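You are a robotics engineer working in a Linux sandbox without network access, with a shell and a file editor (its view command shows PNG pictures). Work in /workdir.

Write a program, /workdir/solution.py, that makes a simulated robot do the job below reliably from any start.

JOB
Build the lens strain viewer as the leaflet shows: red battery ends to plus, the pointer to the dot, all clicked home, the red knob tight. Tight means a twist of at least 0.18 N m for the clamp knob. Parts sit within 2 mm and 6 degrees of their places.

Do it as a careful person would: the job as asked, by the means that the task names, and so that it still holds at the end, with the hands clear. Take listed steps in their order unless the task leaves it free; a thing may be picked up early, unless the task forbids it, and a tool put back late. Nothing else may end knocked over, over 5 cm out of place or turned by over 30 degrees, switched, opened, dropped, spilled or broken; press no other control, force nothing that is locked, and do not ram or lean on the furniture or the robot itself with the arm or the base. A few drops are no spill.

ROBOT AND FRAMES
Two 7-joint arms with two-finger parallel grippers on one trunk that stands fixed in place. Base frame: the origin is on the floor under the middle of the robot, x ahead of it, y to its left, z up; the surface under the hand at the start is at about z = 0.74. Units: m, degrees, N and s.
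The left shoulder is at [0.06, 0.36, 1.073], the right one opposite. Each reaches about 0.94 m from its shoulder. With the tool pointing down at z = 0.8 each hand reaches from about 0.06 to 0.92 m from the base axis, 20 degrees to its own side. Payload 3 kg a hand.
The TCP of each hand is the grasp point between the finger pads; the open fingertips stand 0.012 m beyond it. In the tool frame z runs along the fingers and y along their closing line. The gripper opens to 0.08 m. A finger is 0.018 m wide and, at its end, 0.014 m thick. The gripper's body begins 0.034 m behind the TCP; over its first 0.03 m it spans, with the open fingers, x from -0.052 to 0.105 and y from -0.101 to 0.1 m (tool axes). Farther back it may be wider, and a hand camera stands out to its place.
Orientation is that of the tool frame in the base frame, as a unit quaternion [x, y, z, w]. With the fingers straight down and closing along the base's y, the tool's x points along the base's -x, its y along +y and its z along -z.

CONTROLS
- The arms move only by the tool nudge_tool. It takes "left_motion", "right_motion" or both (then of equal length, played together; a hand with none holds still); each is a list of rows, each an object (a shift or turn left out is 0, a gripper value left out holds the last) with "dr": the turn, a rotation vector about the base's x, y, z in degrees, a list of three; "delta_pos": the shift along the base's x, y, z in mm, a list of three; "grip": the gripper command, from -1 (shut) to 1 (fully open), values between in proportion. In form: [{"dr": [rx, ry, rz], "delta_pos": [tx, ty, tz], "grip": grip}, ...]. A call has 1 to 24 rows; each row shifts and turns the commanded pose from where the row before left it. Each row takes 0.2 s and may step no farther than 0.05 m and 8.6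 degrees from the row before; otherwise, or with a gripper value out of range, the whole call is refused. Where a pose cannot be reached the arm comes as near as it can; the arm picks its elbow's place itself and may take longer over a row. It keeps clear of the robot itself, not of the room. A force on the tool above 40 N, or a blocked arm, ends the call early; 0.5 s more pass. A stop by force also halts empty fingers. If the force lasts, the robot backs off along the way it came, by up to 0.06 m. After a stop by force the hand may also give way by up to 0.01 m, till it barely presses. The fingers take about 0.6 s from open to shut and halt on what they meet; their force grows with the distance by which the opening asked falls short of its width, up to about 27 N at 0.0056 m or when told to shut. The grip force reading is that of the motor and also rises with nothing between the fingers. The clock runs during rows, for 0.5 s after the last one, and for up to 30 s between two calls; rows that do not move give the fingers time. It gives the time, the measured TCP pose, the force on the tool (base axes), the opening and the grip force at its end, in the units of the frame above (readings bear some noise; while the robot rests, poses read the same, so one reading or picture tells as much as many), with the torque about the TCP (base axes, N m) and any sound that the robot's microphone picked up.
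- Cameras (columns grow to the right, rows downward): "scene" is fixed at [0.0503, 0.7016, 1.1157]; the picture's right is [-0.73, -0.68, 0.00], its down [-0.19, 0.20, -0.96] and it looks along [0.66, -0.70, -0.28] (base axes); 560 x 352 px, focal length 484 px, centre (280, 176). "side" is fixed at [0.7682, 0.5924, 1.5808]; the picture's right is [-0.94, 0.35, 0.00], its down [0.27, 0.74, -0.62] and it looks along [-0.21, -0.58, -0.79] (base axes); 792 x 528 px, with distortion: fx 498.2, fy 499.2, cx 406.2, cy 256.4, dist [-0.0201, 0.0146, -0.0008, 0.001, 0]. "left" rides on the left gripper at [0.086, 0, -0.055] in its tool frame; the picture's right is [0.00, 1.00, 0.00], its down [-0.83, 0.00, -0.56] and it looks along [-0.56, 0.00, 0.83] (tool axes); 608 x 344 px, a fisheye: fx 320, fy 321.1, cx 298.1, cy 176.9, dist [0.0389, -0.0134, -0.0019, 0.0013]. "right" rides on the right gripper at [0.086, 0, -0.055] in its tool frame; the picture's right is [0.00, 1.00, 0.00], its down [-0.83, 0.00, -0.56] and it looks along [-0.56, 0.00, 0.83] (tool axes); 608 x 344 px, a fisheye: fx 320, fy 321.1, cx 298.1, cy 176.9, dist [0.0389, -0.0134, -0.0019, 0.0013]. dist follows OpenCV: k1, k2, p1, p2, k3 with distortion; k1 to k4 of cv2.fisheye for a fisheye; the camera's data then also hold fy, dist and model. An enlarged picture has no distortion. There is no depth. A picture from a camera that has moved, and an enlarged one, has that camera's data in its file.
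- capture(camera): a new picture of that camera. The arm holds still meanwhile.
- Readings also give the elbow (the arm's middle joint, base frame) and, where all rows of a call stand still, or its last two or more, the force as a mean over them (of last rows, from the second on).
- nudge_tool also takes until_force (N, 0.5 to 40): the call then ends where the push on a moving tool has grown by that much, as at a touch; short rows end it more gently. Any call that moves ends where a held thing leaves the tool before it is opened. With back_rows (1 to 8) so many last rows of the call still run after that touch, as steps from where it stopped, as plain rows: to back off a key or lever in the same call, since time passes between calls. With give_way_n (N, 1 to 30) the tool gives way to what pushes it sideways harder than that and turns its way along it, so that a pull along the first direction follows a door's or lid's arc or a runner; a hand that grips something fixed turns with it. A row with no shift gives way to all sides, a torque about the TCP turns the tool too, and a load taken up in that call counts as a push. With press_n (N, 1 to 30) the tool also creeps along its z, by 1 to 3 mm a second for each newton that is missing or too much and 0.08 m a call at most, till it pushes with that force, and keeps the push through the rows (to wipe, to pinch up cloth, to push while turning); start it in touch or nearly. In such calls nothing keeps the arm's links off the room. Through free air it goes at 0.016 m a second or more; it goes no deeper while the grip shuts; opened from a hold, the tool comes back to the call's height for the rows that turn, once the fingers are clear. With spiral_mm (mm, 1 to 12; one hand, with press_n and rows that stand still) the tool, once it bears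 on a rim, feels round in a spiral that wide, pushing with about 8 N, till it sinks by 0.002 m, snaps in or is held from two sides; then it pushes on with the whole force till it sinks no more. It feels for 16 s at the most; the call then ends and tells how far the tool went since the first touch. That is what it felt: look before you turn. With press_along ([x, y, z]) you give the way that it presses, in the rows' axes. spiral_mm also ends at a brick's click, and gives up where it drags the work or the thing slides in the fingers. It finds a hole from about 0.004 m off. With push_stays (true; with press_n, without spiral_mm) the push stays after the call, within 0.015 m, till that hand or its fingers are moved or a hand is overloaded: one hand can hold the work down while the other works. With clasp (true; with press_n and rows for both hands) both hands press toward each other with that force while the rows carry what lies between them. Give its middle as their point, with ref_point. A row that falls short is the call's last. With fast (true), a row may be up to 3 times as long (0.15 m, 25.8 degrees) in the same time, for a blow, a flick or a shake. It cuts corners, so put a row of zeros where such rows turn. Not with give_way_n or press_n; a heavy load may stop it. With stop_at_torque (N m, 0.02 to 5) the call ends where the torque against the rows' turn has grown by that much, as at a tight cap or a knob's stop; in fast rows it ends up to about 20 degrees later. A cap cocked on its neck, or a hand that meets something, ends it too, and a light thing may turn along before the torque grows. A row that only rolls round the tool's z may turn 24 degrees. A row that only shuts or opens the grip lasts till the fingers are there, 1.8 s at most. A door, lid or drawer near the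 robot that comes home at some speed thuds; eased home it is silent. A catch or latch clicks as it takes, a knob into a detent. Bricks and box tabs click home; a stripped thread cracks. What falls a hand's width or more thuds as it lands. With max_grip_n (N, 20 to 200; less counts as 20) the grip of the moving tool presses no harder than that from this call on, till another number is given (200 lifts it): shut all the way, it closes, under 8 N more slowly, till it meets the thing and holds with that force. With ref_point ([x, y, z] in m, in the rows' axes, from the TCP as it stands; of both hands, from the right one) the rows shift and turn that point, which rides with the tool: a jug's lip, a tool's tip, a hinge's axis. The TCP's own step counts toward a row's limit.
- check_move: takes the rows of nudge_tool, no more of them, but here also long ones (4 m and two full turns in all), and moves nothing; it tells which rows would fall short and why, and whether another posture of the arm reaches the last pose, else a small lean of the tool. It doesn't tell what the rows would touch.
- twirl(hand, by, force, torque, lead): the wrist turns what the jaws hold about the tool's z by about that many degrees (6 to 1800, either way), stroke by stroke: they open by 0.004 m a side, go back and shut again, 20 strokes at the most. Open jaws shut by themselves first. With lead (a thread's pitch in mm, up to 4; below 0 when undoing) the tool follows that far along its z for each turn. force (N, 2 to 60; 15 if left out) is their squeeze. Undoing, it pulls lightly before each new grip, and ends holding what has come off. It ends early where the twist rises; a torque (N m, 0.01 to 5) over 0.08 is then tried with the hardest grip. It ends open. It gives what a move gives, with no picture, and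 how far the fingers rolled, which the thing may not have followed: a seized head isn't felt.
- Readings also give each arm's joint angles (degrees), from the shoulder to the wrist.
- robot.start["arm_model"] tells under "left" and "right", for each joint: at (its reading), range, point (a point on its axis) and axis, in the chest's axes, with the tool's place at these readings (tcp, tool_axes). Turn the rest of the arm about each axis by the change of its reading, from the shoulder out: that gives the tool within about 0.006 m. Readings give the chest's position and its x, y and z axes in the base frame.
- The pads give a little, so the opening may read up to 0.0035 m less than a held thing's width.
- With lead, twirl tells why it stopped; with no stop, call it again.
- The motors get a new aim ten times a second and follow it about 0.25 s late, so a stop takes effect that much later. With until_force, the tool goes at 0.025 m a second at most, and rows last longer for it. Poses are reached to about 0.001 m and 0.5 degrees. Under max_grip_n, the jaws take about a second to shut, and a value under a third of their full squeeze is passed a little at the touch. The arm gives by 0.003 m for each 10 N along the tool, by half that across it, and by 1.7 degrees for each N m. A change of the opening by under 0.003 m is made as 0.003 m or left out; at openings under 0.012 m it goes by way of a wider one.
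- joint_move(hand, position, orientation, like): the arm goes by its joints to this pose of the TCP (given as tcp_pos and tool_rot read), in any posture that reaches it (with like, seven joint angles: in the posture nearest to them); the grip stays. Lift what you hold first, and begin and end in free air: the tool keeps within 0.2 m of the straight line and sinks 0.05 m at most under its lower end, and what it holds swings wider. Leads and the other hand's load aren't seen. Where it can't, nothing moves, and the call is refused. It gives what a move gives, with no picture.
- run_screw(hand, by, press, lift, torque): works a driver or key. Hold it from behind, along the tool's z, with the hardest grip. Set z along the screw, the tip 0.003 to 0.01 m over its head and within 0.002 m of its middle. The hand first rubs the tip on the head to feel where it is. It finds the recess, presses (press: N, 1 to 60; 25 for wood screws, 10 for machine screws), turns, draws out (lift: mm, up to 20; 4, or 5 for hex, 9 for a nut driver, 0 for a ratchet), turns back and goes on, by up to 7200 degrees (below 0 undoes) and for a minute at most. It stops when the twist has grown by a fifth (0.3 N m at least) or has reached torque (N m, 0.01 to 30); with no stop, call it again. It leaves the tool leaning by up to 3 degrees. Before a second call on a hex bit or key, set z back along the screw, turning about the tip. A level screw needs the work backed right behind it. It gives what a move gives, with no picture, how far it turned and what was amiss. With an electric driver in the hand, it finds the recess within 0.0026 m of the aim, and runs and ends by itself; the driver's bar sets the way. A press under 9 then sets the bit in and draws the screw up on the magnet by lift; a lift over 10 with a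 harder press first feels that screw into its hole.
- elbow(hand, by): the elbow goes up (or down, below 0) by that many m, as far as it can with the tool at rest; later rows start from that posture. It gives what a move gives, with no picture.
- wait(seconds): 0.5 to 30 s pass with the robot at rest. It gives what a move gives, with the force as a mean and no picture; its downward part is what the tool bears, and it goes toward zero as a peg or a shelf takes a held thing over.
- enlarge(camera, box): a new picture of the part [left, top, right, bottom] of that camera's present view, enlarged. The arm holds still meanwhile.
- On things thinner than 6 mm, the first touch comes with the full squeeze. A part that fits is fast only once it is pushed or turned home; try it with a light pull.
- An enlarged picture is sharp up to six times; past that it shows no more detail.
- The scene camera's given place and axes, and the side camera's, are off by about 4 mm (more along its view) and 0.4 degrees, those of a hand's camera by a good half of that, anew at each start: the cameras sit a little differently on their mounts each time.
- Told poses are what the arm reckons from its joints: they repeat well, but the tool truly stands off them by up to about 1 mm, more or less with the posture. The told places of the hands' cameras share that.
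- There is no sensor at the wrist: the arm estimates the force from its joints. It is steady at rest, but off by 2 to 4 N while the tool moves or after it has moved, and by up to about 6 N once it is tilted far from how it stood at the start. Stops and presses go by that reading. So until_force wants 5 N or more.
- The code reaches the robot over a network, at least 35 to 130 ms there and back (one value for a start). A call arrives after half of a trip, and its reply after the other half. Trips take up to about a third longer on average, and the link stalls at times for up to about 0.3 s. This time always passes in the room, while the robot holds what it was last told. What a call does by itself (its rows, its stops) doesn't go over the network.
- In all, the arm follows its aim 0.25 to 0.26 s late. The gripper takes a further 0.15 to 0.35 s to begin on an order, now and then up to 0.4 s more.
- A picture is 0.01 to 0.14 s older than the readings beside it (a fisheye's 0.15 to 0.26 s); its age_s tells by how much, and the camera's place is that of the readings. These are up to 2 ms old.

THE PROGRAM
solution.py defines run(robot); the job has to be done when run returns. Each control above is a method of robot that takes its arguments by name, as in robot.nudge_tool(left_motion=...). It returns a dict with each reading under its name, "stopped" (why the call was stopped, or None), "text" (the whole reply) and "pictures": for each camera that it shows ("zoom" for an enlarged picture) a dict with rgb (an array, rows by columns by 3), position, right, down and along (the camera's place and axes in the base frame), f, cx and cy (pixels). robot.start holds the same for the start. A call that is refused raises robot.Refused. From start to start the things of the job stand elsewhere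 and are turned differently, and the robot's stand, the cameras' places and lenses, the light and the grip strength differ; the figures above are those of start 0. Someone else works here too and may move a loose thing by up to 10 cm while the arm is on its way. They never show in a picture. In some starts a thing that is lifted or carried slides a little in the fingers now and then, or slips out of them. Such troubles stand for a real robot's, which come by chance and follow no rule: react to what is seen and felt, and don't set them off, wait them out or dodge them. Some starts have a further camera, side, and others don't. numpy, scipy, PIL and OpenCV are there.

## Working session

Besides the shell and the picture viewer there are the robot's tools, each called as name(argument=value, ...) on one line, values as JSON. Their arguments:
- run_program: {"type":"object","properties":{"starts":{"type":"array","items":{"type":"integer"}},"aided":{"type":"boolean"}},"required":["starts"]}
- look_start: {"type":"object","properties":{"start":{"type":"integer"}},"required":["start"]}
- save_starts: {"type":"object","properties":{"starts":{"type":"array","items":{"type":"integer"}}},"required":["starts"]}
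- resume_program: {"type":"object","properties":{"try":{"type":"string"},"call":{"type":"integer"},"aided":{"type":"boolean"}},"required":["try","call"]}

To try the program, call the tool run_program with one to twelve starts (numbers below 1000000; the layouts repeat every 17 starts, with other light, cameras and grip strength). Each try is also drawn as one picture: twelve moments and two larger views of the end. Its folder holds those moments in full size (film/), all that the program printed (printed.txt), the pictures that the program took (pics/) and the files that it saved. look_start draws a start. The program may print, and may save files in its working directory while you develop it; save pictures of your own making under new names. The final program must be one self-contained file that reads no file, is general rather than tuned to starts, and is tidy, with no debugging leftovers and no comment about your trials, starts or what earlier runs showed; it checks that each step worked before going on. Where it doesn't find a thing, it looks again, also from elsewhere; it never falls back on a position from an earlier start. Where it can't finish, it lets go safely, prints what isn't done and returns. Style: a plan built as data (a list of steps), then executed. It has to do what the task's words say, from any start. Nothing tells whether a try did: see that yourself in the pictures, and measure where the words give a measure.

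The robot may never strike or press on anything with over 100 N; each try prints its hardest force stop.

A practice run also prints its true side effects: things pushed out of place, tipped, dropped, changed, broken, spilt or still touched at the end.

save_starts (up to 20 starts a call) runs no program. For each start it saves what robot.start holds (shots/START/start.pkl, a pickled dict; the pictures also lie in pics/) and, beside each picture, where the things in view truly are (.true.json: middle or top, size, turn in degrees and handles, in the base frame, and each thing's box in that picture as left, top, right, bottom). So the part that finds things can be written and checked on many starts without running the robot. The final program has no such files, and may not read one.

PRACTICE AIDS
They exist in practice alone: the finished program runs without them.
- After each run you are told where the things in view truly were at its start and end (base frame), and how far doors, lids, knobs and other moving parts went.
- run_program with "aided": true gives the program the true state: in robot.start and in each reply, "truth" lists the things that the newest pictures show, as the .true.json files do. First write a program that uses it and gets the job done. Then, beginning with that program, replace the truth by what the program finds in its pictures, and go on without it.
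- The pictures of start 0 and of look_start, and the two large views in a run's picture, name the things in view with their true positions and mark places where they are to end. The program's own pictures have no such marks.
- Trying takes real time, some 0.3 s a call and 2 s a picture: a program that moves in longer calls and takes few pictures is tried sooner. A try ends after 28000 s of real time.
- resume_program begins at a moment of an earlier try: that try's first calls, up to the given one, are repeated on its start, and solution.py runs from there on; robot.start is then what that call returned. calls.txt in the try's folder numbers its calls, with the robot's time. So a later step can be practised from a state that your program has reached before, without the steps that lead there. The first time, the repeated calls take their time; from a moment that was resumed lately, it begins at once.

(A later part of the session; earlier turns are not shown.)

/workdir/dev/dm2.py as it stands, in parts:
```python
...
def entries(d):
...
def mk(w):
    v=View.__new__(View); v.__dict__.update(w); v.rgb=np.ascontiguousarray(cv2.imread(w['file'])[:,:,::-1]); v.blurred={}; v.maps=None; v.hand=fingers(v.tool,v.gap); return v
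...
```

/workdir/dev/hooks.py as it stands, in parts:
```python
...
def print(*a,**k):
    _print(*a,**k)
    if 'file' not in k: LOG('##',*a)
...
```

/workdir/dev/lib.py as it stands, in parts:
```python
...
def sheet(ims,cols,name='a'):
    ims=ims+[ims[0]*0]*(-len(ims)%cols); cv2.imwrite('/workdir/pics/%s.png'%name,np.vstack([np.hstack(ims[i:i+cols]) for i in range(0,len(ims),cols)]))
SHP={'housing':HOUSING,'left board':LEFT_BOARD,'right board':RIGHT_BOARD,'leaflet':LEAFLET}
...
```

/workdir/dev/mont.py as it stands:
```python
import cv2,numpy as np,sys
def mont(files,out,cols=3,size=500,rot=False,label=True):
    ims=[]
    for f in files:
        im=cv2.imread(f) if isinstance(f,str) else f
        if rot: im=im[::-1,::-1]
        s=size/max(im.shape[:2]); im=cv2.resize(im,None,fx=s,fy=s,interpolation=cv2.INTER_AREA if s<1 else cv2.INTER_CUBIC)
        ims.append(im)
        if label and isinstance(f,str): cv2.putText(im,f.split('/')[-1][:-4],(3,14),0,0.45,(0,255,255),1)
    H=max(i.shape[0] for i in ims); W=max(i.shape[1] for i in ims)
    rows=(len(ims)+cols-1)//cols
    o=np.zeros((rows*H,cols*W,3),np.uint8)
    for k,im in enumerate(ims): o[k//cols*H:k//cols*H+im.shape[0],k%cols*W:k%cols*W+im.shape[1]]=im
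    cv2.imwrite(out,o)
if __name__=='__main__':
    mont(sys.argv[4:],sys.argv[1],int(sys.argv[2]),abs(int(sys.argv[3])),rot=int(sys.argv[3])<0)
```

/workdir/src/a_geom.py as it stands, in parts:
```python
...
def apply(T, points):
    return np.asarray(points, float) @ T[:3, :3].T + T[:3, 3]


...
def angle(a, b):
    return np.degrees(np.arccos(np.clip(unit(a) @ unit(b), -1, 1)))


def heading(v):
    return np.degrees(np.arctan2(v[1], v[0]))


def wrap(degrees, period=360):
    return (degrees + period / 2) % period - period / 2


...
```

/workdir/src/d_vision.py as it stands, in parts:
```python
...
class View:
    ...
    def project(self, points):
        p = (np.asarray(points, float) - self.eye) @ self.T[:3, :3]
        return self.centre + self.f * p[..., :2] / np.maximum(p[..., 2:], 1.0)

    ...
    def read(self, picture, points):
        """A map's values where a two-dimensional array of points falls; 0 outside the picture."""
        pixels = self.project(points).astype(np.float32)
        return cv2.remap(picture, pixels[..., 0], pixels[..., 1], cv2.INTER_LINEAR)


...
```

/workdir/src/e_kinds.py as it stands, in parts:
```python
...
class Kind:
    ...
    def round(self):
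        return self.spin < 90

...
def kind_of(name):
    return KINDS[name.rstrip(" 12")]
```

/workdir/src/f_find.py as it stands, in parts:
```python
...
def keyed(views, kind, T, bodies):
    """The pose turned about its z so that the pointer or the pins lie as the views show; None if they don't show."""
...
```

```bash
cd /workdir/dev && cat > dm4.py <<'E'
from lib import *
import os,re
exec(open('dm2.py').read().split("def entries")[1].join(["def entries",""]).split("R=[]")[0])
ims=[]; name='dimmer knob'
for d in sorted(glob.glob('/workdir/runs/0[345]*')):
    if not os.path.exists(d+'/log.pkl') or int(d.split('/')[-1][:3])<35: continue
    E=entries(d); log=open(d+'/log.txt').read()
    for l in re.findall(r'inspect %s #([\d,]+)'%name,log):
        ks=[int(k) for k in l.split(',')]
        if ks[-1]+1>=len(E) or name not in E[ks[-1]+1]['things']: continue
        things=E[ks[-1]+1]['things']; T=things[name]; tr=[t for k in ks for t in E[k]['truth'] or [] if t['name']==name]
        if not tr: continue
        bodies=[(SHP.get(m) or kind_of(m).shape,P) for m,P in things.items() if m!=name]; V=[mk(E[k]) for k in ks]
        K=keyed(V,kind_of(name),T,bodies)
        if (K is None and tr[0]['tilt']==0) or (K is not None and abs(wrap(heading(K[:3,1])-tr[0]['yaw']))>20):
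            print(d[-12:],l,'true tilt',tr[0]['tilt'],'fit tilt %.0f'%angle(T[:3,2],Z),[round(angle(v.eye-apply(T,(0,0,16)),T[:3,2])) for v in V],None if K is None else K[:3,0])
            for v in V[:2]:
                im=np.ascontiguousarray(v.rgb[:,:,::-1])
                if K is not None: cv2.circle(im,tuple(v.project(apply(K,(8,0,16))).round().astype(int).tolist()),4,(255,0,255),-1)
                ims.append(cv2.resize(im,(220,220)))
sheet(ims,6,'a')
E
python dm4.py
```

```text
/035_start78 46,47,48 true tilt 0 fit tilt 125 [109, 145, 155] None
/035_start78 49,50 true tilt 0 fit tilt 126 [153, 147] None
/035_start78 51,52 true tilt 0 fit tilt 126 [148, 152] None
/035_start78 53,54 true tilt 0 fit tilt 127 [152, 148] None
/035_start78 55,56 true tilt 0 fit tilt 126 [147, 153] None
/035_start78 57,58 true tilt 0 fit tilt 125 [152, 147] None
/035_start78 59,60 true tilt 0 fit tilt 126 [148, 152] None
042_start201 57,58 true tilt 90 fit tilt 90 [59, 102] [ 0.05 -0.48  0.88]
```

View /workdir/pics/a.png

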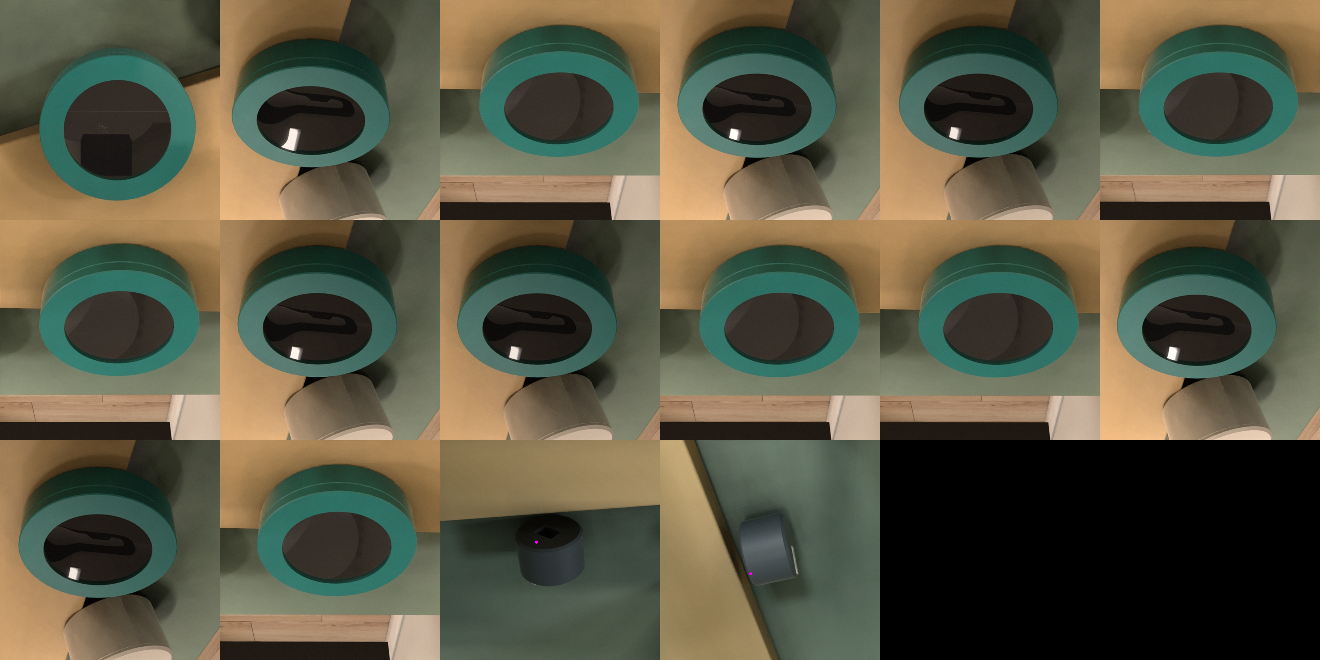

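```bash
cd /workdir && ls src && wc -l src/*.py && diff <(cat src/[a-y]_*.py) solution.py
```

```text
a_geom.py
b_models.py
c_hand.py
d_vision.py
e_kinds.py
f_find.py
g_arm.py
h_room.py
i_grip.py
j_scout.py
k_build.py
l_plan.py
   260 src/a_geom.py
    77 src/b_models.py
    32 src/c_hand.py
   208 src/d_vision.py
    71 src/e_kinds.py
   315 src/f_find.py
   248 src/g_arm.py
   115 src/h_room.py
   250 src/i_grip.py
   228 src/j_scout.py
   337 src/k_build.py
    45 src/l_plan.py
  2186 total
788,792c788,789
< def stripe(views, T, z, bodies, slant=82):
<     """The heading and contrast of the brightest radial stripe on a face of the dimmer knob.
< 
<     It is None unless a view shows that face at less than this slant.
<     """
---
> def stripe(views, T, z, bodies):
>     """The heading and contrast of the brightest radial stripe on a face of the dimmer knob; None if not in sight."""
794c791
<     views = [view for view in views if angle(view.eye - middle, out) < slant and view.holds(view.project(middle), 20)
---
>     views = [view for view in views if angle(view.eye - middle, out) < 82 and view.holds(view.project(middle), 20)
848c845
<         found = stripe(views, T, 16.2, bodies, slant=66)  # a flatter view distorts the heading
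---
>         found = stripe(views, T, 16.2, bodies)
1775,1776c1772
<                 enough = self.heading_known or match.T[2, 2] < 0.4 or len(views) == 4
<                 if enough and match.share > (0.75, 0.65, 0.5)[len(views) - 2]:
---
>                 if match.share > (0.75, 0.65, 0.5)[len(views) - 2] and (self.heading_known or len(views) == 4):
1790c1786
<         return keyed(views, kind, T, bodies)
---
>         return keyed(views, kind, T, bodies) if T[2, 2] > 0.4 else T
1894c1890
<         if not self.heading_known:
---
>         if kind.shape is LAMP and not self.heading_known:
1979c1975,1976
<         for attempt, twisted in enumerate((0, 0, 7, -7) if arm.load.shape is LAMP else (0, 0, 0, 0)):
---
>         keyed_part = step.finish == "click" and kind_of(step.part).round and step.seat[2, 2] > 0.9
>         for attempt, twisted in enumerate((0, 0, 9, -9, 18, -18) if keyed_part else (0, 0, 0, 0)):
2131,2133c2128
<             pointer = keyed(views, kind, match.T, room.bodies(step.part)) if kind.shape is DIMMER else None
<             on_dot = pointer is None or angle(pointer[:3, 0], T[:3, 0]) < 7
<             return on_dot and match.share > 0.5 and close_to(match.T, T, *((4, 9) if fast else (2.5, 5)))
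---
>             return match.share > 0.5 and close_to(match.T, T, *((4, 9) if fast else (2.5, 5)))
```

```bash
cd /workdir && cat src/j_scout.py
```

```text
# ---------------------------------------------------------------- looking round

# Big parts come first, so that a small one of the same colour is not taken for a piece of them.
SEARCH_ORDER = ("column", "filter arm", "cover", "battery 1", "battery 2", "eyepiece", "teal ring", "yellow ring",
                "diffuser cup", "clamp knob", "lamp", "dimmer knob")
# Where the lamp can stand upright with its pins in two holes, which then set its heading.
LAMP_HOLDERS = {"right board": shift(-85, 85, 8), "housing": shift(31, 0, 12.9)}
LAMP_LEAN = 32  # its tilt when it rests on its rim and on both pins, which then lie level with each other


class Scout:
    """Moves the arms, one at a time, and keeps the record of the room up to date with their cameras."""

    def __init__(self, robot):
        self.link, self.room = Link(robot), Room()
        self.arms = [Arm(self.link, side) for side in ("left", "right")]
        self.parked, self.calibrated = set(), set()
        self.last_seen, self.heading_known = {}, False

    def seat(self, step):
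        return self.room.place(step.on) @ step.seat

    def travel(self, arm, goal):
        first, last, ends = self.room.route(arm, goal)
        if apart(first, arm.aim)[0] > 0.5:
            arm.move([first], 25)
        stages = int(np.abs(ends[1] - ends[0])[:6].max() / 60) + 1
        for joints in np.linspace(*ends, stages + 1)[1:-1]:
            arm.swing(joints, arm.chain.forward(joints)[0])
        arm.swing(ends[1], last)
        if apart(last, goal)[0] > 0.5:
            arm.move([goal], 5, until_force=12)
        arm.rest(1)

    def park(self, *but):
        for arm in self.arms:
            if arm not in but and arm not in self.parked:
                self.travel(arm, upright((450, 380 * arm.out, 1200)))
                self.parked.add(arm)

    def go(self, arm, goal):
        self.park(arm)
        self.parked.discard(arm)
        self.travel(arm, goal)

    def arms_for(self, point):
        """The arms, first the one on whose side of the housing the point lies."""
        return self.arms if point[1] > self.room.place("housing")[1, 3] else self.arms[::-1]

    def look_round(self, arm, point, distance, radius, count, *but, **options):
        """Gives views of a point from different sides, one after the other."""
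        for tool in self.room.vantages(arm, point, distance, count, *but, **options):
            self.go(arm, tool)
            yield arm.look(point, radius)

    def look_from_above(self, arm, point, yaw, pitch):
        """A wide view of the table round a point, or None if the arm can't get there."""
        tool = looking_at(point, 400, yaw * arm.out, pitch)
        if self.room.posture(arm, tool) is None or self.room.hand_space(tool, 80) < 13:
            return None
        self.go(arm, tool)
        return arm.look(point, 270)

    def fit_housing(self, views, hiding=()):
        """Moves the housing's record onto views that show it about where it was; tells whether they do.

        The second try leaves out the battery bay, which a fallen part may hide.
        """
        T = self.room.place("housing")
        for fallen, least in (([], 0.55), ([(OVER_BAY, T)], 0.6)):
            match = fit_about(HOUSING, T, views, 5, 0.8, (5, 3, 1.5, 0.8, 0.4), (5, 5, 0.05, 0.01, 0.01, 3),
                              others=[*self.room.bodies("housing"), *hiding, *fallen])
            if match.share > least:
                self.room.put_housing(match.T)
                return True
        return False

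    def calibrate(self, arm, views):
        """Works out how the camera sits on its mount, and the housing's pose, from views of the housing."""
        housing = self.room.place("housing")
        matches = [(view, fit_about(HOUSING, housing, [view], 6, 0.85, (8, 5, 3, 1.5, 0.8, 0.5))) for view in views]
        matches = [(view, match) for view, match in matches if match.share > 0.72]
        if len(matches) < 3:
            return False

        def placed(x):
            return housing @ shift(*x[6:9]) @ turn(Z, x[9])

        def misses(x):
            each = [untwist(inverse(placed(x)) @ view.T @ twist(x[:6]) @ inverse(view.T) @ match.T)
                    for view, match in matches]
            return np.r_[(each / np.array([0.3, 0.3, 0.3, 0.1, 0.1, 0.07])).ravel(),
                         x[:6] / [2, 2, 2.5, 0.25, 0.25, 0.25], x[8] / 0.5]

        x = least_squares(misses, np.zeros(10)).x
        arm.mount = twist(x[:6])
        self.calibrated.add(arm)
        self.room.put_housing(placed(x))
        return True

    def seek_housing(self, arm):
        """Finds the housing anew, from afar and then from close by; gives the wide view."""
        for x, yaw in ((600, -60), (540, -100), (660, -30), (600, -140)):
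            view = self.look_from_above(arm, np.array([x, 0, TABLE_HEIGHT + 20]), yaw, 5)
            T = view and find_housing([view], self.room.riders())
            if T is not None:
                self.room.put_housing(T)
            if view is None or "housing" not in self.room.things:
                continue
            point = self.room.place("housing")[:3, 3]
            if arm in self.calibrated:
                if self.fit_housing(list(self.look_round(arm, point, 230, 125, 2, "housing"))):
                    return view
            elif self.calibrate(arm, list(self.look_round(arm, point, 210, 125, 4, "housing"))):
                view.T = view.T @ arm.mount
                return view
        raise Trouble("the housing is not in sight")

    def survey(self, turned=0):
        """Looks over the whole table and records anew all that is loose."""
        room, views = self.room, []
        for arm, board, shape in zip(self.arms, ("left board", "right board"), (LEFT_BOARD, RIGHT_BOARD)):
            views.append(self.seek_housing(arm))
            side = shift(*room.place("housing")[:3, 3] + (-10, 290 * arm.out, -18))
            wide = [self.look_from_above(arm, side[:3, 3], yaw + turned, pitch)
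                    for yaw, pitch in ((0, 8), (-90, 18), (-180, 18))]
            wide = [view for view in wide if view]
            around = room.place(board) if board in room.things else shift(-25, 0, -8) @ side
            T = find_board(wide, shape, around) if wide else None
            if T is not None:
                room.things[board] = (shape, T)
            views += wide
        if "leaflet" not in room.things:
            T = find_leaflet(views, room.place("housing") @ shift(200, 0, -38))
            room.things.update({} if T is None else {"leaflet": (LEAFLET, T)})
            room.area = table_outline(views)
        loose = [name for name in SEARCH_ORDER if name not in room.built]
        for name in loose:
            room.things.pop(name, None)
        ratings = {name: self.spot(name, views, [20]) for name in loose}
        for name in loose:
            if ratings[name] < SURE:
                self.spot(name, views, [48, 75, 102, 130], ratings[name])

    def spot(self, name, views, heights, least=LIKELY):
        """Seeks a part in wide views, with its middle at about these heights over the table; gives the best rating.

        A find is recorded if it rates above `least`. The tall column counts as standing in its holder unless it is seen
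        elsewhere, so that the arms keep off there.
        """
        room, kind, bodies = self.room, kind_of(name), self.room.bodies(name)
        if kind.shape is COLUMN and "left board" in room.things and name not in room.things:
            held = room.place("left board") @ shift(70, -80, 2.3)
            match = fit_about(COLUMN, held, views, 3, 0.6, (2, 1, 0.6), (2, 2, 1, 0.5, 0.5, 1), others=bodies)
            room.things[name] = (COLUMN, match.T)
            if match.share > 0.45:
                return SURE
        places = (site for height in heights for site in sites(views, kind, bodies, room.area, height))
        rating, match = seek(views, kind, bodies, places)
        if rating > least:
            room.things[name] = (kind.shape, match.T)
        return max(rating, least)

    def look_about(self, name):
        """Seeks a part round and below the place where it was last seen."""
        if name not in self.last_seen:
            return
        point = np.r_[self.last_seen[name][:2], TABLE_HEIGHT + 20]
        for arm in self.arms_for(point):
            views = list(self.look_round(arm, point, 310, 170, 3, pitches=(14, 0, 26)))
            if views:
                self.spot(name, views, np.arange(20, max(90, self.last_seen[name][2] - TABLE_HEIGHT + 15), 27))
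                return

    def inspect(self, name):
        """Fits a loose part from close by; gives the views, or None if it is not where the record has it."""
        room, kind = self.room, kind_of(name)
        point, views, bodies = room.middle(name), [], room.bodies(name)
        upright_lamp = kind.shape is LAMP and room.place(name)[2, 2] > 0.5
        self.last_seen[name] = point
        for arm in self.arms_for(point):
            for view in self.look_round(arm, point, 150 + 1.2 * kind.shape.reach, kind.shape.reach + 25, 4 - len(views),
                                        name, pitches=(-36, -28, -20, -5) if upright_lamp else (0, -14, 16)):
                views.append(view)
                if len(views) < 2:
                    continue
                match = settle(views, kind, [room.place(name)], bodies)
                if match.share < 0.8:
                    rating, other = seek(views, kind, bodies, [point])
                    match = other if rating > LIKELY and other.surplus > match.surplus else match
                if match.share < 0.4:
                    del room.things[name]
                    return None
                T = self.key(views, kind, match.T, bodies)
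                room.things[name] = (kind.shape, match.T if T is None else T)
                self.heading_known = T is not None
                enough = self.heading_known or match.T[2, 2] < 0.4 or len(views) == 4
                if enough and match.share > (0.75, 0.65, 0.5)[len(views) - 2]:
                    return views
        del room.things[name]
        return None

    def key(self, views, kind, T, bodies):
        """The pose of a loose part, turned as its pointer or its pins lie; None if that can't be told."""
        if kind.shape is LAMP:
            tilt = angle(T[:3, 2], Z)
            for holder in (self.room.place(name) @ at for name, at in LAMP_HOLDERS.items() if name in self.room.things):
                if apart(holder, T)[0] < 4 and tilt < 6:
                    return frame(T[:3, 3], T[:3, 2], holder[:3, 0])
            if abs(tilt - LAMP_LEAN) < 4.5:
                return T @ turn(Z, heading(T[2, :2]))
        return keyed(views, kind, T, bodies)

    def locate(self, step):
        """Makes sure of a loose part's pose, with ever wider searches; gives close views of it.

        A part that has fallen into its own seat may not stand out by its colour, so that place gets a look of its own.
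        """
        name, things = step.part, self.room.things
        for search in (lambda: None, lambda: self.look_about(name), self.survey,
                       lambda: things.update({name: (kind_of(name).shape, self.seat(step))}), lambda: self.survey(-40)):
            search()
            views = name in things and self.inspect(name)
            if views:
                return views
        raise Lost(f"the {name} is nowhere in sight")
```

```bash
cd /workdir && cat src/k_build.py src/l_plan.py
```

```text
# ---------------------------------------------------------------- handling the parts

class Builder(Scout):
    """Carries out the steps of the plan."""

    def __init__(self, robot):
        super().__init__(robot)
        self.fast = set()

    def build(self, step):
        """Does a step, and starts it again after a trouble; tells whether it is done."""
        self.room.lain, self.room.tried = [], []
        for _ in range(8):
            try:
                if self.room.area is None:
                    self.survey()
                arm, hold = self.fetch(step)
                self.insert(arm, step, inverse(self.seat(step)) @ hold.goal)
                return True
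            except Trouble as trouble:
                print(f"{step.part}: {trouble}")
                for arm in self.arms:
                    self.free_hand(arm)
                if isinstance(trouble, Lost):
                    break
        return False

    def free_hand(self, arm):
        """Lifts a hand clear and sets down what it holds: on a free spot, or failing that right below."""
        for way_out in (self.put_aside, self.put_below):
            try:
                if arm.load:
                    self.check_load(arm)
                return way_out(arm)
            except Trouble as trouble:
                print(f"while freeing the {arm.side} hand: {trouble}")

    def check_load(self, arm):
        """Finds out whether a part is gone from the fingers, or has slid past the pads to where it is thinner."""
        arm.open_to(0)
        if arm.gap < 1:
            self.last_seen[arm.load.name], arm.load = arm.tool[:3, 3], None
        elif arm.slipped:
            arm.load = arm.load._replace(T=shift(z=22) @ arm.load.T, width=arm.gap + 0.7)
            self.sight_load(arm)

    def put_aside(self, arm):
        if arm not in self.parked:
            arm.aim = arm.tool
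            arm.feel(35 * Z, 15, 5)
        if arm.load:
            errand = Freeing(self.room, arm, arm.load.name, arm.tool[:3, 3])
            goal = errand.goal(inverse(arm.load.T), arm.load.width, -1)[1]
            if goal is None:
                raise Trouble("there is no free spot")
            self.set_down(arm, goal)

    def put_below(self, arm):
        if arm.load:
            arm.feel((TABLE_HEIGHT - arm.tool[2, 3]) * Z, 8, 5)
            self.let_go(arm)

    # ---- taking a part

    def fetch(self, step):
        """Takes a part with a grip that can build it in. Where it lies badly, it is first set down better."""
        for moves in range(5):
            if any(arm.load for arm in self.arms):
                raise Lost("a hand is not free")
            views = self.locate(step)
            errand, hold = self.choose(step, moves)
            self.pick(errand, hold, views)
            if isinstance(errand, Building):
                return errand.arm, hold
            self.set_down(errand.arm, hold.goal)
        raise Trouble("it does not come to lie so that it can be built in")

    def choose(self, step, moves):
        """The errand to do next with a part, and the hold for it."""
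        room, name, seat = self.room, step.part, self.seat(step)
        kind, point = kind_of(name), room.middle(name)
        room.lain.append(room.place(name))
        leans = (0, 0) if step.finish == "screw" else (24 if moves < 3 and kind.shape is not COLUMN else 48, 48)
        errands = []
        for arm in self.arms_for(point):
            errands += [Building(room, arm, name, seat, leans[0]), Moving(room, arm, name, point),
                        Building(room, arm, name, seat, leans[1])]
        if not self.heading_known:
            errands = [errand for errand in errands if not isinstance(errand, Building)]
        if kind.rests == (0,) and room.place(name)[2, 2] < 0.7:
            errands += [Tipping(room, arm, name, point) for arm in self.arms_for(point)]
        errands += [Freeing(room, arm, name, point) for arm in self.arms_for(point)]
        for margin, errand in product((1, -0.3), errands):
            hold = choose_hold(errand, margin)
            if hold:
                room.tried.append(room.place(name) @ hold.grip)
                return errand, hold
        self.survey()
        raise Trouble("no hand can get at it")

    def pick(self, errand, hold, views):
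        room, arm, name = self.room, errand.arm, errand.name
        shape, T = room.things[name]
        way = way_in(T @ hold.grip)
        arm.open_to(hold.opening)
        self.go(arm, shift(*-40 * way) @ T @ hold.grip)
        view = arm.look(room.middle(name), shape.reach + 12)
        check, match = (fit(shape, T, each, (1.5, 0.8, 0.4), (2, 2, 2, 3, 3, 3), others=room.bodies(name))
                        for each in ([view], [view, *views]))
        if check.share < 0.45 and check.surplus < -10:
            raise Trouble("it is no longer where it was")
        tool = match.T @ hold.grip
        arm.trim(shift(*-40 * way) @ tool, 0.4)
        if arm.feel(40 * way, 8, 4):
            if (tool[:3, 3] - arm.tool[:3, 3]) @ way > 3:
                arm.feel(-40 * way, 15, 5)
                self.survey()
                raise Trouble("the hand met something on its way down")
            arm.slide(-0.8 * way)
        shut = arm.open_to(0)
        arm.rest()
        least = 6 if isinstance(errand, (Freeing, Tipping)) else hold.width - 4.5
        if not (shut and least < arm.gap < hold.width + 2):
            arm.open_to(hold.opening)
            raise Trouble("the fingers did not close on it as planned")
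        del room.things[name]
        arm.load = Load(name, shape, inverse(hold.grip), arm.gap + 0.7)
        if arm.feel(25 * Z, 14, 4):
            self.let_go(arm)
            raise Trouble("it did not come up with the hand")

    def sight_load(self, arm):
        """Measures how the part lies in the fingers; tells whether that worked."""
        load, kind = arm.load, kind_of(arm.load.name)
        view = arm.look(apply(arm.tool @ load.T, load.shape.middle), load.shape.reach + 10)
        slips = [shift(x, 0, z + 6) @ turn(Y, a) @ shift(z=-6)
                 for x, z, a in product((0, -5, 5), (0, -3, 4, 8), (0, -12, 12, -24, 24))]
        match = likeliest([view], kind, [view.tool @ slip @ load.T for slip in slips], self.room.bodies(),
                          (2, 0.4, 2, 0.7, 5, 1), view.tool)
        if match.share < 0.55 or paintwork([view], kind, match.T, self.room.bodies()) < -0.45:
            return False
        T = keyed([view], kind, match.T, []) if kind.shape is DIMMER else None
        spin = 0 if T is None else heading((inverse(match.T) @ T)[:3, 0])
        arm.load = load._replace(T=inverse(view.tool) @ match.T @ turn(Z, spin if abs(spin) > 3 else 0.3 * spin))
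        return True

    def let_go(self, arm):
        """Opens the fingers as far as there is space, records the part and lifts the hand off it."""
        load, tool = arm.load, arm.tool
        plays = (play for play in (16, 12, 8, 5) if self.room.hand_space(tool, load.width + play) > 2)
        arm.load = None
        arm.open_to(load.width + next(plays, 3.5))
        arm.rest(3)
        self.room.things[load.name] = (load.shape, tool @ load.T)
        arm.aim = arm.tool
        arm.feel(-32 * way_in(tool), 12, 5)

    def set_down(self, arm, goal):
        self.go(arm, shift(z=22) @ goal @ inverse(arm.load.T))
        self.sight_load(arm)
        tool = shift(z=22) @ goal @ inverse(arm.load.T)
        if self.room.hand_space(shift(z=-21) @ tool, arm.gap) > 0:
            arm.move([tool], 5)
        if arm.feel(-34 * Z, 6):
            arm.slide(0.5 * Z)
        self.let_go(arm)

    # ---- building it in

    def insert(self, arm, step, spin):
        """Puts the held part into its seat, turned by `spin` about its own z."""
        self.approach(arm, step, spin)
        for attempt, twisted in enumerate((0, 0, 7, -7) if arm.load.shape is LAMP else (0, 0, 0, 0)):
            goal = self.sight_seat(arm, step, spin) @ turn(Z, twisted)
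            clicks = self.link.clicks
            if self.lower(arm, step, goal, feeling=attempt > 0):
                done = {"click": self.click_in, "rest": self.rest_in, "screw": self.screw_on}[step.finish]
                if done(arm, step, goal, clicks):
                    return self.confirm(arm, step, goal)
            self.draw_out(arm, step, goal)
        raise Trouble("it does not go into its seat")

    def draw_out(self, arm, step, goal):
        """Lifts the part off its seat again, and makes sure that nothing comes along with it."""
        arm.aim = arm.tool
        arm.feel((step.entry + 10 - self.height(arm, goal)) * Z, 15, 3)
        if not self.sight_support(arm, step):
            self.put_below(arm)
            raise Trouble(f"the {step.on} did not stay in its place")

    def approach(self, arm, step, spin):
        """Brings the part high over its seat and makes sure of the housing from there."""
        for _ in range(3):
            self.go(arm, shift(z=step.entry + 60) @ self.seat(step) @ spin @ inverse(arm.load.T))
            view = arm.look(self.room.place("housing")[:3, 3], 125)
            held = (arm.load.shape, view.tool @ arm.load.T)
            if self.fit_housing([view], [held]):
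                if step.on == "filter arm":
                    self.fit_swivel(view, held)
                return
            self.seek_housing(arm)
        raise Trouble("the housing does not show under the hand")

    def fit_swivel(self, view, held):
        """Measures how far the knob has dragged the filter arm round, within its play on the column."""
        T, others = self.room.place("filter arm"), [*self.room.bodies("filter arm"), held]
        matches = [fit(ARM, T @ turn(Z, a), [view], (2.5, 1.5, 0.8, 0.4), (0.5, 0.5, 0.5, 0.02, 0.02, 3), others=others)
                   for a in (0, -3, 3)]
        self.room.correct("filter arm", max(matches, key=lambda match: match.share).T)

    def sight_seat(self, arm, step, spin):
        """Holds the part just over its seat, looks at both, and gives the pose at which the part is to end."""
        room = self.room
        for _ in range(3):
            before = arm.load.T
            tool = self.seat(step) @ spin @ inverse(before)
            if room.hand_space(tool, arm.gap) < -1 or room.posture(arm, tool) is None \
                    or (step.finish == "screw" and angle(tool[:3, 2], -Z) > 3):
                raise Trouble("the hand can't bring it home with this grip")
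            heights = step.entry + np.arange(12, 61, 3)
            height = next((h for h in heights if room.load_space(arm, shift(z=h) @ tool) > 10), heights[-1])
            stop = arm.follow([shift(z=height) @ tool], 8, until_force=10)
            if stop:
                raise Trouble(f"the hand was stopped over its seat: {stop}")
            arm.rest(1)
            if not self.sight_load(arm):
                raise Trouble("it does not show well in the fingers")
            distance, turned = apart(before, arm.load.T)
            if distance > 5 or turned > 6:
                continue
            if self.sight_support(arm, step):
                return self.seat(step) @ spin
            self.approach(arm, step, spin)
        raise Trouble(f"the {step.on} does not show well under it")

    def sight_support(self, arm, step):
        """Measures anew the thing that is to take the held part; tells whether it shows about where it was."""
        view = arm.look(self.seat(step)[:3, 3], 90)
        shape, T = self.room.things[step.on]
        match = fit(shape, T, [view], (2.5, 1.5, 0.8, 0.4), (2, 2, 0.5, 0.02, 0.02, 1),
                    others=[*self.room.bodies(step.on), (arm.load.shape, view.tool @ arm.load.T)])
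        if match.share > 0.5:
            self.room.correct(step.on, match.T)
        return match.share > 0.5

    @staticmethod
    def height(arm, goal):
        """How far the held part is above its goal."""
        return (arm.tool @ arm.load.T)[2, 3] - goal[2, 3]

    def lower(self, arm, step, goal, feeling):
        """Lowers the part by way of its lead-in till it touches; tells whether its seat has taken it.

        Only the first pose is trimmed, since from there on the part is to follow what it leans on.
        """
        seat, before = pose(goal[:3, 3], self.room.place(step.on)[:3, :3]), arm.aim
        for number, offset in enumerate(step.lead or [shift(z=step.entry + 2.5)]):
            tool = seat @ offset @ inverse(seat) @ goal @ inverse(arm.load.T)
            if arm.follow([tool @ inverse(before) @ arm.aim], 3, until_force=8) or arm.tool[2, 3] > tool[2, 3] + 2.5:
                return False
            if number == 0:
                arm.trim(tool, free=Z)
            before = tool
        arm.feel(-(step.entry + 4) * Z)
        if feeling and not step.lead and self.height(arm, goal) > step.bite:
            arm.nudge([STILL] * 4, press_n=9, spiral_mm=3, press_along=[0, 0, -1])
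            arm.aim = arm.tool
        return self.height(arm, goal) <= step.bite

    def click_in(self, arm, step, goal, clicks):
        """Pushes the part till it clicks: held in the fingers, and failing that with the fingertips on its top."""
        def clicked():
            return self.link.clicks > clicks

        if not arm.press(clicked) and self.sight_load(arm) and not close_to(arm.tool @ arm.load.T, goal, 4.5, 8):
            return False
        self.let_go(arm)
        if not clicked():
            shape, T = self.room.things[step.part]
            top = np.r_[self.room.middle(step.part)[:2], apply(T, shape.points)[:, 2].max()]
            arm.open_to(0)
            arm.move([frame(top + 30 * Z, -Z, arm.tool[:3, 0])], 10)
            arm.feel(-24 * Z)
            arm.press(clicked)
            arm.feel(32 * Z, 12, 5)
        if clicked():
            self.fast.add(step.part)
        else:
            print(f"{step.part}: pressed in fully, but no click was heard")
        return True

    def rest_in(self, arm, step, goal, clicks):
        if not arm.press(lambda: self.height(arm, goal) < 1.2):
            return False
        self.let_go(arm)
        return True

    def screw_on(self, arm, step, goal, clicks):
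        """Runs the knob down till the twist rises at the thread's end, as told by the turns made or by the height."""
        load, arm.load = arm.load, None
        self.fast.add(step.part)
        self.room.things[step.part] = (load.shape, goal)
        tight, turns = False, 0
        for _ in range(6):
            reply = self.link.call("twirl", hand=arm.side, by=900, force=15, torque=KNOB_TORQUE, lead=THREAD_PITCH)
            arm.aim, turns = arm.tool, turns + abs(reply["fingers rolled"]) / 360
            down = turns > THREAD_TURNS - 1 or (arm.tool @ load.T)[2, 3] - goal[2, 3] < 1.5
            tight = down and "torque asked" in str(reply["stopped"])
            if tight:
                break
        arm.feel(32 * Z, 12, 5)
        if not tight:
            raise Lost("it does not come tight")
        return True

    def confirm(self, arm, step, goal):
        """Makes sure by pictures that the part sits where it should, and records it as built in."""
        room, kind, fast = self.room, kind_of(step.part), step.part in self.fast
        point, doubtful = apply(goal, kind.shape.middle), step.finish == "click" and not fast
        tipped = [shift(*point + 6 * Z) @ turn(axis, a) @ shift(*-point) for axis, a in product((X, Y), (-18, 18))]

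        def sits(views, T):
            starts = [T] + [tip @ T for tip in tipped if doubtful]
            match = likeliest(views, kind, starts, room.bodies(step.part), (2, 2, 2, 3, 3, 3))
            pointer = keyed(views, kind, match.T, room.bodies(step.part)) if kind.shape is DIMMER else None
            on_dot = pointer is None or angle(pointer[:3, 0], T[:3, 0]) < 7
            return on_dot and match.share > 0.5 and close_to(match.T, T, *((4, 9) if fast else (2.5, 5)))

        if doubtful or not sits([arm.look(point, kind.shape.reach + 15)], goal):
            views = list(self.look_round(arm, point, 200, 110, 2 + doubtful, step.part))
            self.fit_housing(views)
            if not sits(views, self.seat(step)):
                raise (Lost if fast else Trouble)("it does not sit in its seat")
        room.things[step.part] = (kind.shape, self.seat(step))
        room.built.append(step.part)


# ---------------------------------------------------------------- the plan, in the leaflet's order

KNOB_TORQUE = 0.27  # N m, with a margin over the 0.18 asked for, since the wrist's reading is rough
THREAD_PITCH, THREAD_TURNS = 1.0, 6


def wall_end_first(side):
    """A battery's way in: its outer end dips in and goes against the wall, so that the other clears the divider."""
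    return [shift(0, side * outward, height) @ turn(X, -side * tilt)
            for outward, height, tilt in ((-1, 25, 6), (-1, 14.5, 6), (1.7, 14.5, 6), (1.7, 11.5, 0))]


# on: the thing that takes the part. seat: the part's pose in that thing's frame. entry: how far over the seat the two
# begin to fit closely. bite: from how far over the seat the part is surely guided. finish: how it goes home.
# lead: the shifts and turns off the seat, in that thing's axes, by which it goes in, unless it goes straight down.
Step = namedtuple("Step", "part on seat entry bite finish lead", defaults=[()])
PLAN = [
    Step("battery 1", "housing", frame((-37, -28.5, -12.5), -Y), 19.5, 9, "click", wall_end_first(-1)),
    Step("battery 2", "housing", frame((-37, 28.5, -12.5), -Y), 19.5, 9, "click", wall_end_first(1)),
    Step("cover", "housing", shift(-37, 0, -3.3) @ turn(Z, 90), 3.3, 2.4, "click"),
    Step("dimmer knob", "housing", shift(33, -66, -0.3) @ turn(Z, 180), 9, 6, "click"),
    Step("lamp", "housing", shift(31, 0, 7.6), 7.8, 6.7, "click"),
    Step("diffuser cup", "housing", shift(31), 7.7, 5, "rest"),
    Step("teal ring", "diffuser cup", shift(z=19), 9, 6, "rest"),
    Step("column", "housing", shift(31, 68, -16.4), 16.4, 12, "click"),
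    Step("filter arm", "column", shift(z=96.2) @ turn(Z, -90), 23, 18, "rest"),
    Step("clamp knob", "column", shift(z=120.2), 15, 10, "screw"),
    Step("yellow ring", "filter arm", shift(68, 0, 2), 8, 5, "rest"),
    Step("eyepiece", "yellow ring", shift(z=12), 7, 4, "rest"),
]


def run(robot):
    builder = Builder(robot)
    for number, step in enumerate(PLAN):
        if not builder.build(step):
            print("Not done:", ", ".join(left.part for left in PLAN[number:]))
            break
        print(f"{step.part}: built in")
    try:
        builder.park()
    except Trouble as trouble:
        print(f"The hands are not back at rest: {trouble}")
```

```bash
cd /workdir && sed -n 130,315p src/f_find.py
```

```text
        if min(alike, default=180) > 30 and score > found[0][0] - 0.12 and len(chosen) < 4:
            chosen.append((score, axes, by))
    near, refined = grid(*[np.arange(-3, 3.1, 0.75)] * 3), []
    for _, axes, by in chosen:
        turns = grid((-6, 0, 6), (-6, 0, 6), [0] if kind.round else (-3, 0, 3))
        score, axes, by = max((best(axes @ twist(np.r_[0, 0, 0, v]), by + near) for v in turns), key=lambda f: f[0])
        refined.append((shift(*site + by) @ axes @ shift(*-kind.shape.middle), score))
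    return sorted(refined, key=lambda f: -f[1])


def stripe(views, T, z, bodies, slant=82):
    """The heading and contrast of the brightest radial stripe on a face of the dimmer knob.

    It is None unless a view shows that face at less than this slant.
    """
    middle, out = apply(T, (0, 0, z)), T[:3, 2] * (1 if z else -1)
    views = [view for view in views if angle(view.eye - middle, out) < slant and view.holds(view.project(middle), 20)
             and in_sight(middle[None] + out, view.eye, bodies + view.hand)[0]]
    if not views:
        return None

    def light(view, points):
        return view.sample(view.project(apply(T, points))).mean(2)

    along, across, headings = np.arange(3, 9.5, 0.5), np.arange(-3, 3.05, 0.1), np.arange(0, 360, 2.0)
    spokes = np.stack([apply(turn(Z, a), grid(along, [0], [z])) for a in headings])
    shine = np.mean([light(view, spokes) for view in views], 0)
    shine = np.quantile(shine - np.median(shine, 0), 0.3, axis=1)
    found = headings[cv2.GaussianBlur(np.tile(shine, 3), (0, 0), 3).ravel()[180:360].argmax()]
    band = apply(turn(Z, found), grid(along, across, [z])).reshape(len(along), len(across), 3)
    slopes, strengths = [], []
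    for view, side in product(views, (1, -1)):
        rise = side * np.gradient(light(view, band), axis=1)
        weights = np.maximum(rise - 0.6 * rise.max(1, keepdims=True), 1e-9)
        slopes.append(theilslopes(weights @ across / weights.sum(1), along)[0])
        strengths.append(rise.max(1).min() ** 2 + 1e-9)
    return found + np.degrees(np.arctan(np.average(slopes, weights=strengths))), shine.max()


def pins(views, T, bodies):
    """The heading of the lamp's pins, or None if none stands out. Each view measures them against the lamp's body.

    A place under the lamp counts for a pin where both its edges show, and against one where they should but don't.
    """
    def smooth(along_pin):
        return gaussian_filter1d(along_pin * 1.0, 2, axis=1, mode="constant")

    def edge(view, points, across, shown):
        rise = view.sample(view.project(points + 0.2 * across)) - view.sample(view.project(points - 0.2 * across))
        return np.linalg.norm(smooth(rise * shown[..., None]), axis=2) / (smooth(shown) + 1e-6)

    headings, votes = np.arange(0, 360, 2.0), 0
    axes = np.stack([apply(turn(Z, a), PIN_AXIS) for a in headings])
    for view in views:
        place = fit(LAMP, T, [view], (1.2, 0.6, 0.4), (1, 1, 1, 0.1, 0.1, 0.1), others=bodies).T
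        points = apply(place, axes)
        shown = view.holds(view.project(points))
        shown[shown] = in_sight(points[shown], view.eye, [(LAMP, place), *bodies, *view.hand])
        across = unit(np.cross(place[:3, 2], points - view.eye))
        left, right = (edge(view, points + side * PIN_RADIUS * across, across, shown) for side in (-1, 1))
        votes = votes + (np.clip(np.log(np.sqrt(left * right) / 0.08 + 1e-6), -1, 1.5) * shown).sum(1)
    votes = gaussian_filter1d(votes.reshape(2, -1).sum(0), 1, mode="wrap")
    rivals = np.roll(votes, -votes.argmax())[8:-7]
    return headings[votes.argmax()] if votes.max() > rivals.max(initial=0) + 3 else None


def keyed(views, kind, T, bodies):
    """The pose turned about its z so that the pointer or the pins lie as the views show; None if they don't show."""
    spin = 0
    if kind.shape is DIMMER:
        found = stripe(views, T, 16.2, bodies, slant=66)  # a flatter view distorts the heading
        spin = found[0] if found and found[1] > 0.1 else None
    elif kind.shape is LAMP:
        spin = pins(views, T, bodies)
    return None if spin is None else T @ turn(Z, spin)


def paintwork(views, kind, T, bodies):
    """From -1 to 1, how well a part of two colours shows them where the pose has them."""
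    votes = [0.0]
    for solid in kind.shape.solids[:2] if len(kind.colours) > 1 else ():
        other, = kind.colours - {solid.colour}
        points = apply(T, solid.surface(2))
        for view in views:
            shown = points[in_sight(points, view.eye, [(kind.shape, T), *bodies, *view.hand], -0.1)]
            if len(shown) > 8:
                votes.append(view.read(view.colours()[solid.colour] - 3 * view.colours()[other], shown[None]).mean())
    return np.clip(np.mean(votes), -1, 1)


def right_way_up(views, kind, T, bodies):
    """From -1 to 1, how well the stripe, the pins or the colours agree with the end that the pose has on top."""
    if kind.shape is DIMMER:
        faces = [(sign, stripe(views, T, z, bodies)) for sign, z in ((1, 16), (-1, 0))]
        return np.clip(sum(sign * (2 * ramp(face[1], 0.08, 0.2) - 1) for sign, face in faces if face), -1, 1)
    near = [view for view in views if np.linalg.norm(view.eye - T[:3, 3]) < 220]
    pinned = kind.shape is LAMP and len(near) > 0 and pins(near, T, bodies) is not None
    return 0.7 * paintwork(views, kind, T, bodies) + 0.3 if pinned else paintwork(views, kind, T, bodies)


def likeliest(views, kind, starts, bodies, leeway, axes=None):
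    """The best fit from several starts close to each other, of which the first is the expected one."""
    matches = [fit(kind.shape, T, views, (2.5, 1.5, 0.8, 0.4), leeway, axes, bodies) for T in starts]
    return max(matches, key=lambda m: m.share + m.surplus / 1000 + 0.4 * paintwork(views, kind, m.T, bodies)
               + 0.12 * (m is matches[0]))


def settle(views, kind, starts, bodies, widths=(4, 2.5, 1.5, 0.8, 0.5)):
    """Fits the part from each start, and from the best fits turned over, which look much the same; gives the best."""
    def fitted(T):
        match = fit(kind.shape, T, views, widths, (6, 6, 6, 12, 12, 12), others=bodies)
        sunk = apply(match.T, kind.shape.points)[:, 2].min() < TABLE_HEIGHT - 7
        return Match(match.T, 0.0, -abs(match.surplus) - 100) if sunk else match

    waist = kind.shape.middle[2] if kind.round else kind.shape.solids[0].profile[:, 1].mean()
    over = shift(z=2 * waist) @ turn(X, 180)
    matches = sorted(map(fitted, starts), key=lambda m: -m.surplus)[:2]
    turned = [fitted(match.T @ over) for match in matches]
    matches += [*turned, fitted(max(turned, key=lambda m: m.surplus).T @ over)]
    most = max(abs(match.surplus) for match in matches) + 1e-6
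    return max(matches, key=lambda m: m.surplus / most + 0.4 * right_way_up(views, kind, m.T, bodies))


LIKELY, SURE = 0.95, 1.45


def seek(views, kind, bodies, places):
    """The best fit of the part at any of the places, with its rating by outline and edges, from 0 to 2."""
    middle, rated = kind.shape.middle, [(0, None)]
    for site in places:
        outlines = outlines_at(site, views, kind, bodies)
        if not outlines or outlines[0][1] < 0.25:
            continue
        there = shift(*apply(outlines[0][0], middle))
        tilts = [turn(Z, yaw) @ turn(Y, tilt) for tilt in (24, 50, 90) for yaw in range(0, 360, 60)]
        usual = [there @ turn(Y, kind.rests[0]) @ shift(*-middle)] * kind.round
        match = settle(views, kind, [T for T, _ in outlines] + usual, bodies)
        if kind.round and match.share < 0.75 and outlines[0][1] > 0.5:
            match = settle(views, kind, [match.T] + [there @ tilt @ shift(*-middle) for tilt in tilts], bodies)
        if match.share > 0.45:
            rated.append((outlines[0][1] + match.share, match))
        if rated[-1][0] > SURE:
            break
    return max(rated, key=lambda r: r[0])


BOARD_PROBES = [("wood", 1, outline(116, 116, 0, 8)), ("wood", -1, outline(137, 137, -12, 8))]
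LEAFLET_PROBES = [("grey", 1, apply(turn(Y, 27), grid([0], np.linspace(-200, 200, 11), (8, 40)))),
                  ("table", 1, grid([-12], np.linspace(-200, 200, 11), [0])),
                  ("grey", 1, apply(turn(Y, 27), grid([0], (-203, 203), (8, 25, 45)))),
                  ("table", 1, grid((-5, 5), (-222, 222), [0]))]


def find_housing(views, riders):
    """The housing's pose, or None. The riders are the bodies built onto it, in its frame."""
    rim = outline(61, 80, 0)
    probes = [("white", 1, rim[clearance(rim + 3 * Z, riders) > 3]), ("white", -1, outline(86, 107, -22))]
    probes += [("dark", 1, apply(at, outline(53, 22, 6))) for shape, at in riders if shape is COVER]
    best = Match(None, 0.6, 0)
    for T, score in islice(sweep(views, probes, shift(600, 0, TABLE_HEIGHT + 38), (260, 260), 180), 8):
        if score < 0.3 or best.share > 0.82:
            break
        match = fit_about(HOUSING, T, views, 6, 0.85, (8, 5, 3, 1.5), (9, 9, 4, 1, 1, 5),
                          others=[(shape, T @ at) for shape, at in riders])
        best = max(best, match, key=lambda m: m.share)
    return None if best.T is None else shift(*best.T[:2, 3], TABLE_HEIGHT + 38) @ turn(Z, heading(best.T[:3, 0]))


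def find_board(views, shape, around):
    T, score = next(sweep(views, BOARD_PROBES, around, (130, 130), 42))
    return fit_about(shape, T, views, 4, 0.66, (3, 1.5, 0.8), (9, 9, 0.1, 0.01, 0.01, 5)).T if score > 0.4 else None


def find_leaflet(views, around):
    T, score = next(sweep(views, LEAFLET_PROBES, around, (120, 220), 36))
    return T if score > 0.3 else None


def table_outline(views):
    """The convex outline of as much of the green table as the views show."""
    corners = []
    for view in views:
        green = cv2.erode(np.uint8(view.colours()["table"] * view.colours()["seen"] > 0.7), np.ones((9, 9), np.uint8))
        patches, _ = cv2.findContours(green, cv2.RETR_EXTERNAL, cv2.CHAIN_APPROX_SIMPLE)
        corners += [view.on_level(p[:, 0], TABLE_HEIGHT)[:, :2] for p in patches if cv2.contourArea(p) > 8000]
    return cv2.convexHull(np.concatenate(corners).astype(np.float32))[:, 0]
```

```bash
cd /workdir && cat src/[a-y]_*.py > solution.py && awk 'length>120' solution.py | wc -l && python -c "import solution; print('ok')" && cp solution.py dev/old/solution_062.py && wc -l solution.py && (python -m pyflakes solution.py 2>&1 | head) ; grep -n "open(\|DEV\|pickle\|imwrite" solution.py | head
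```

```text
0
ok
2186 solution.py
python3.13: No module named pyflakes
```

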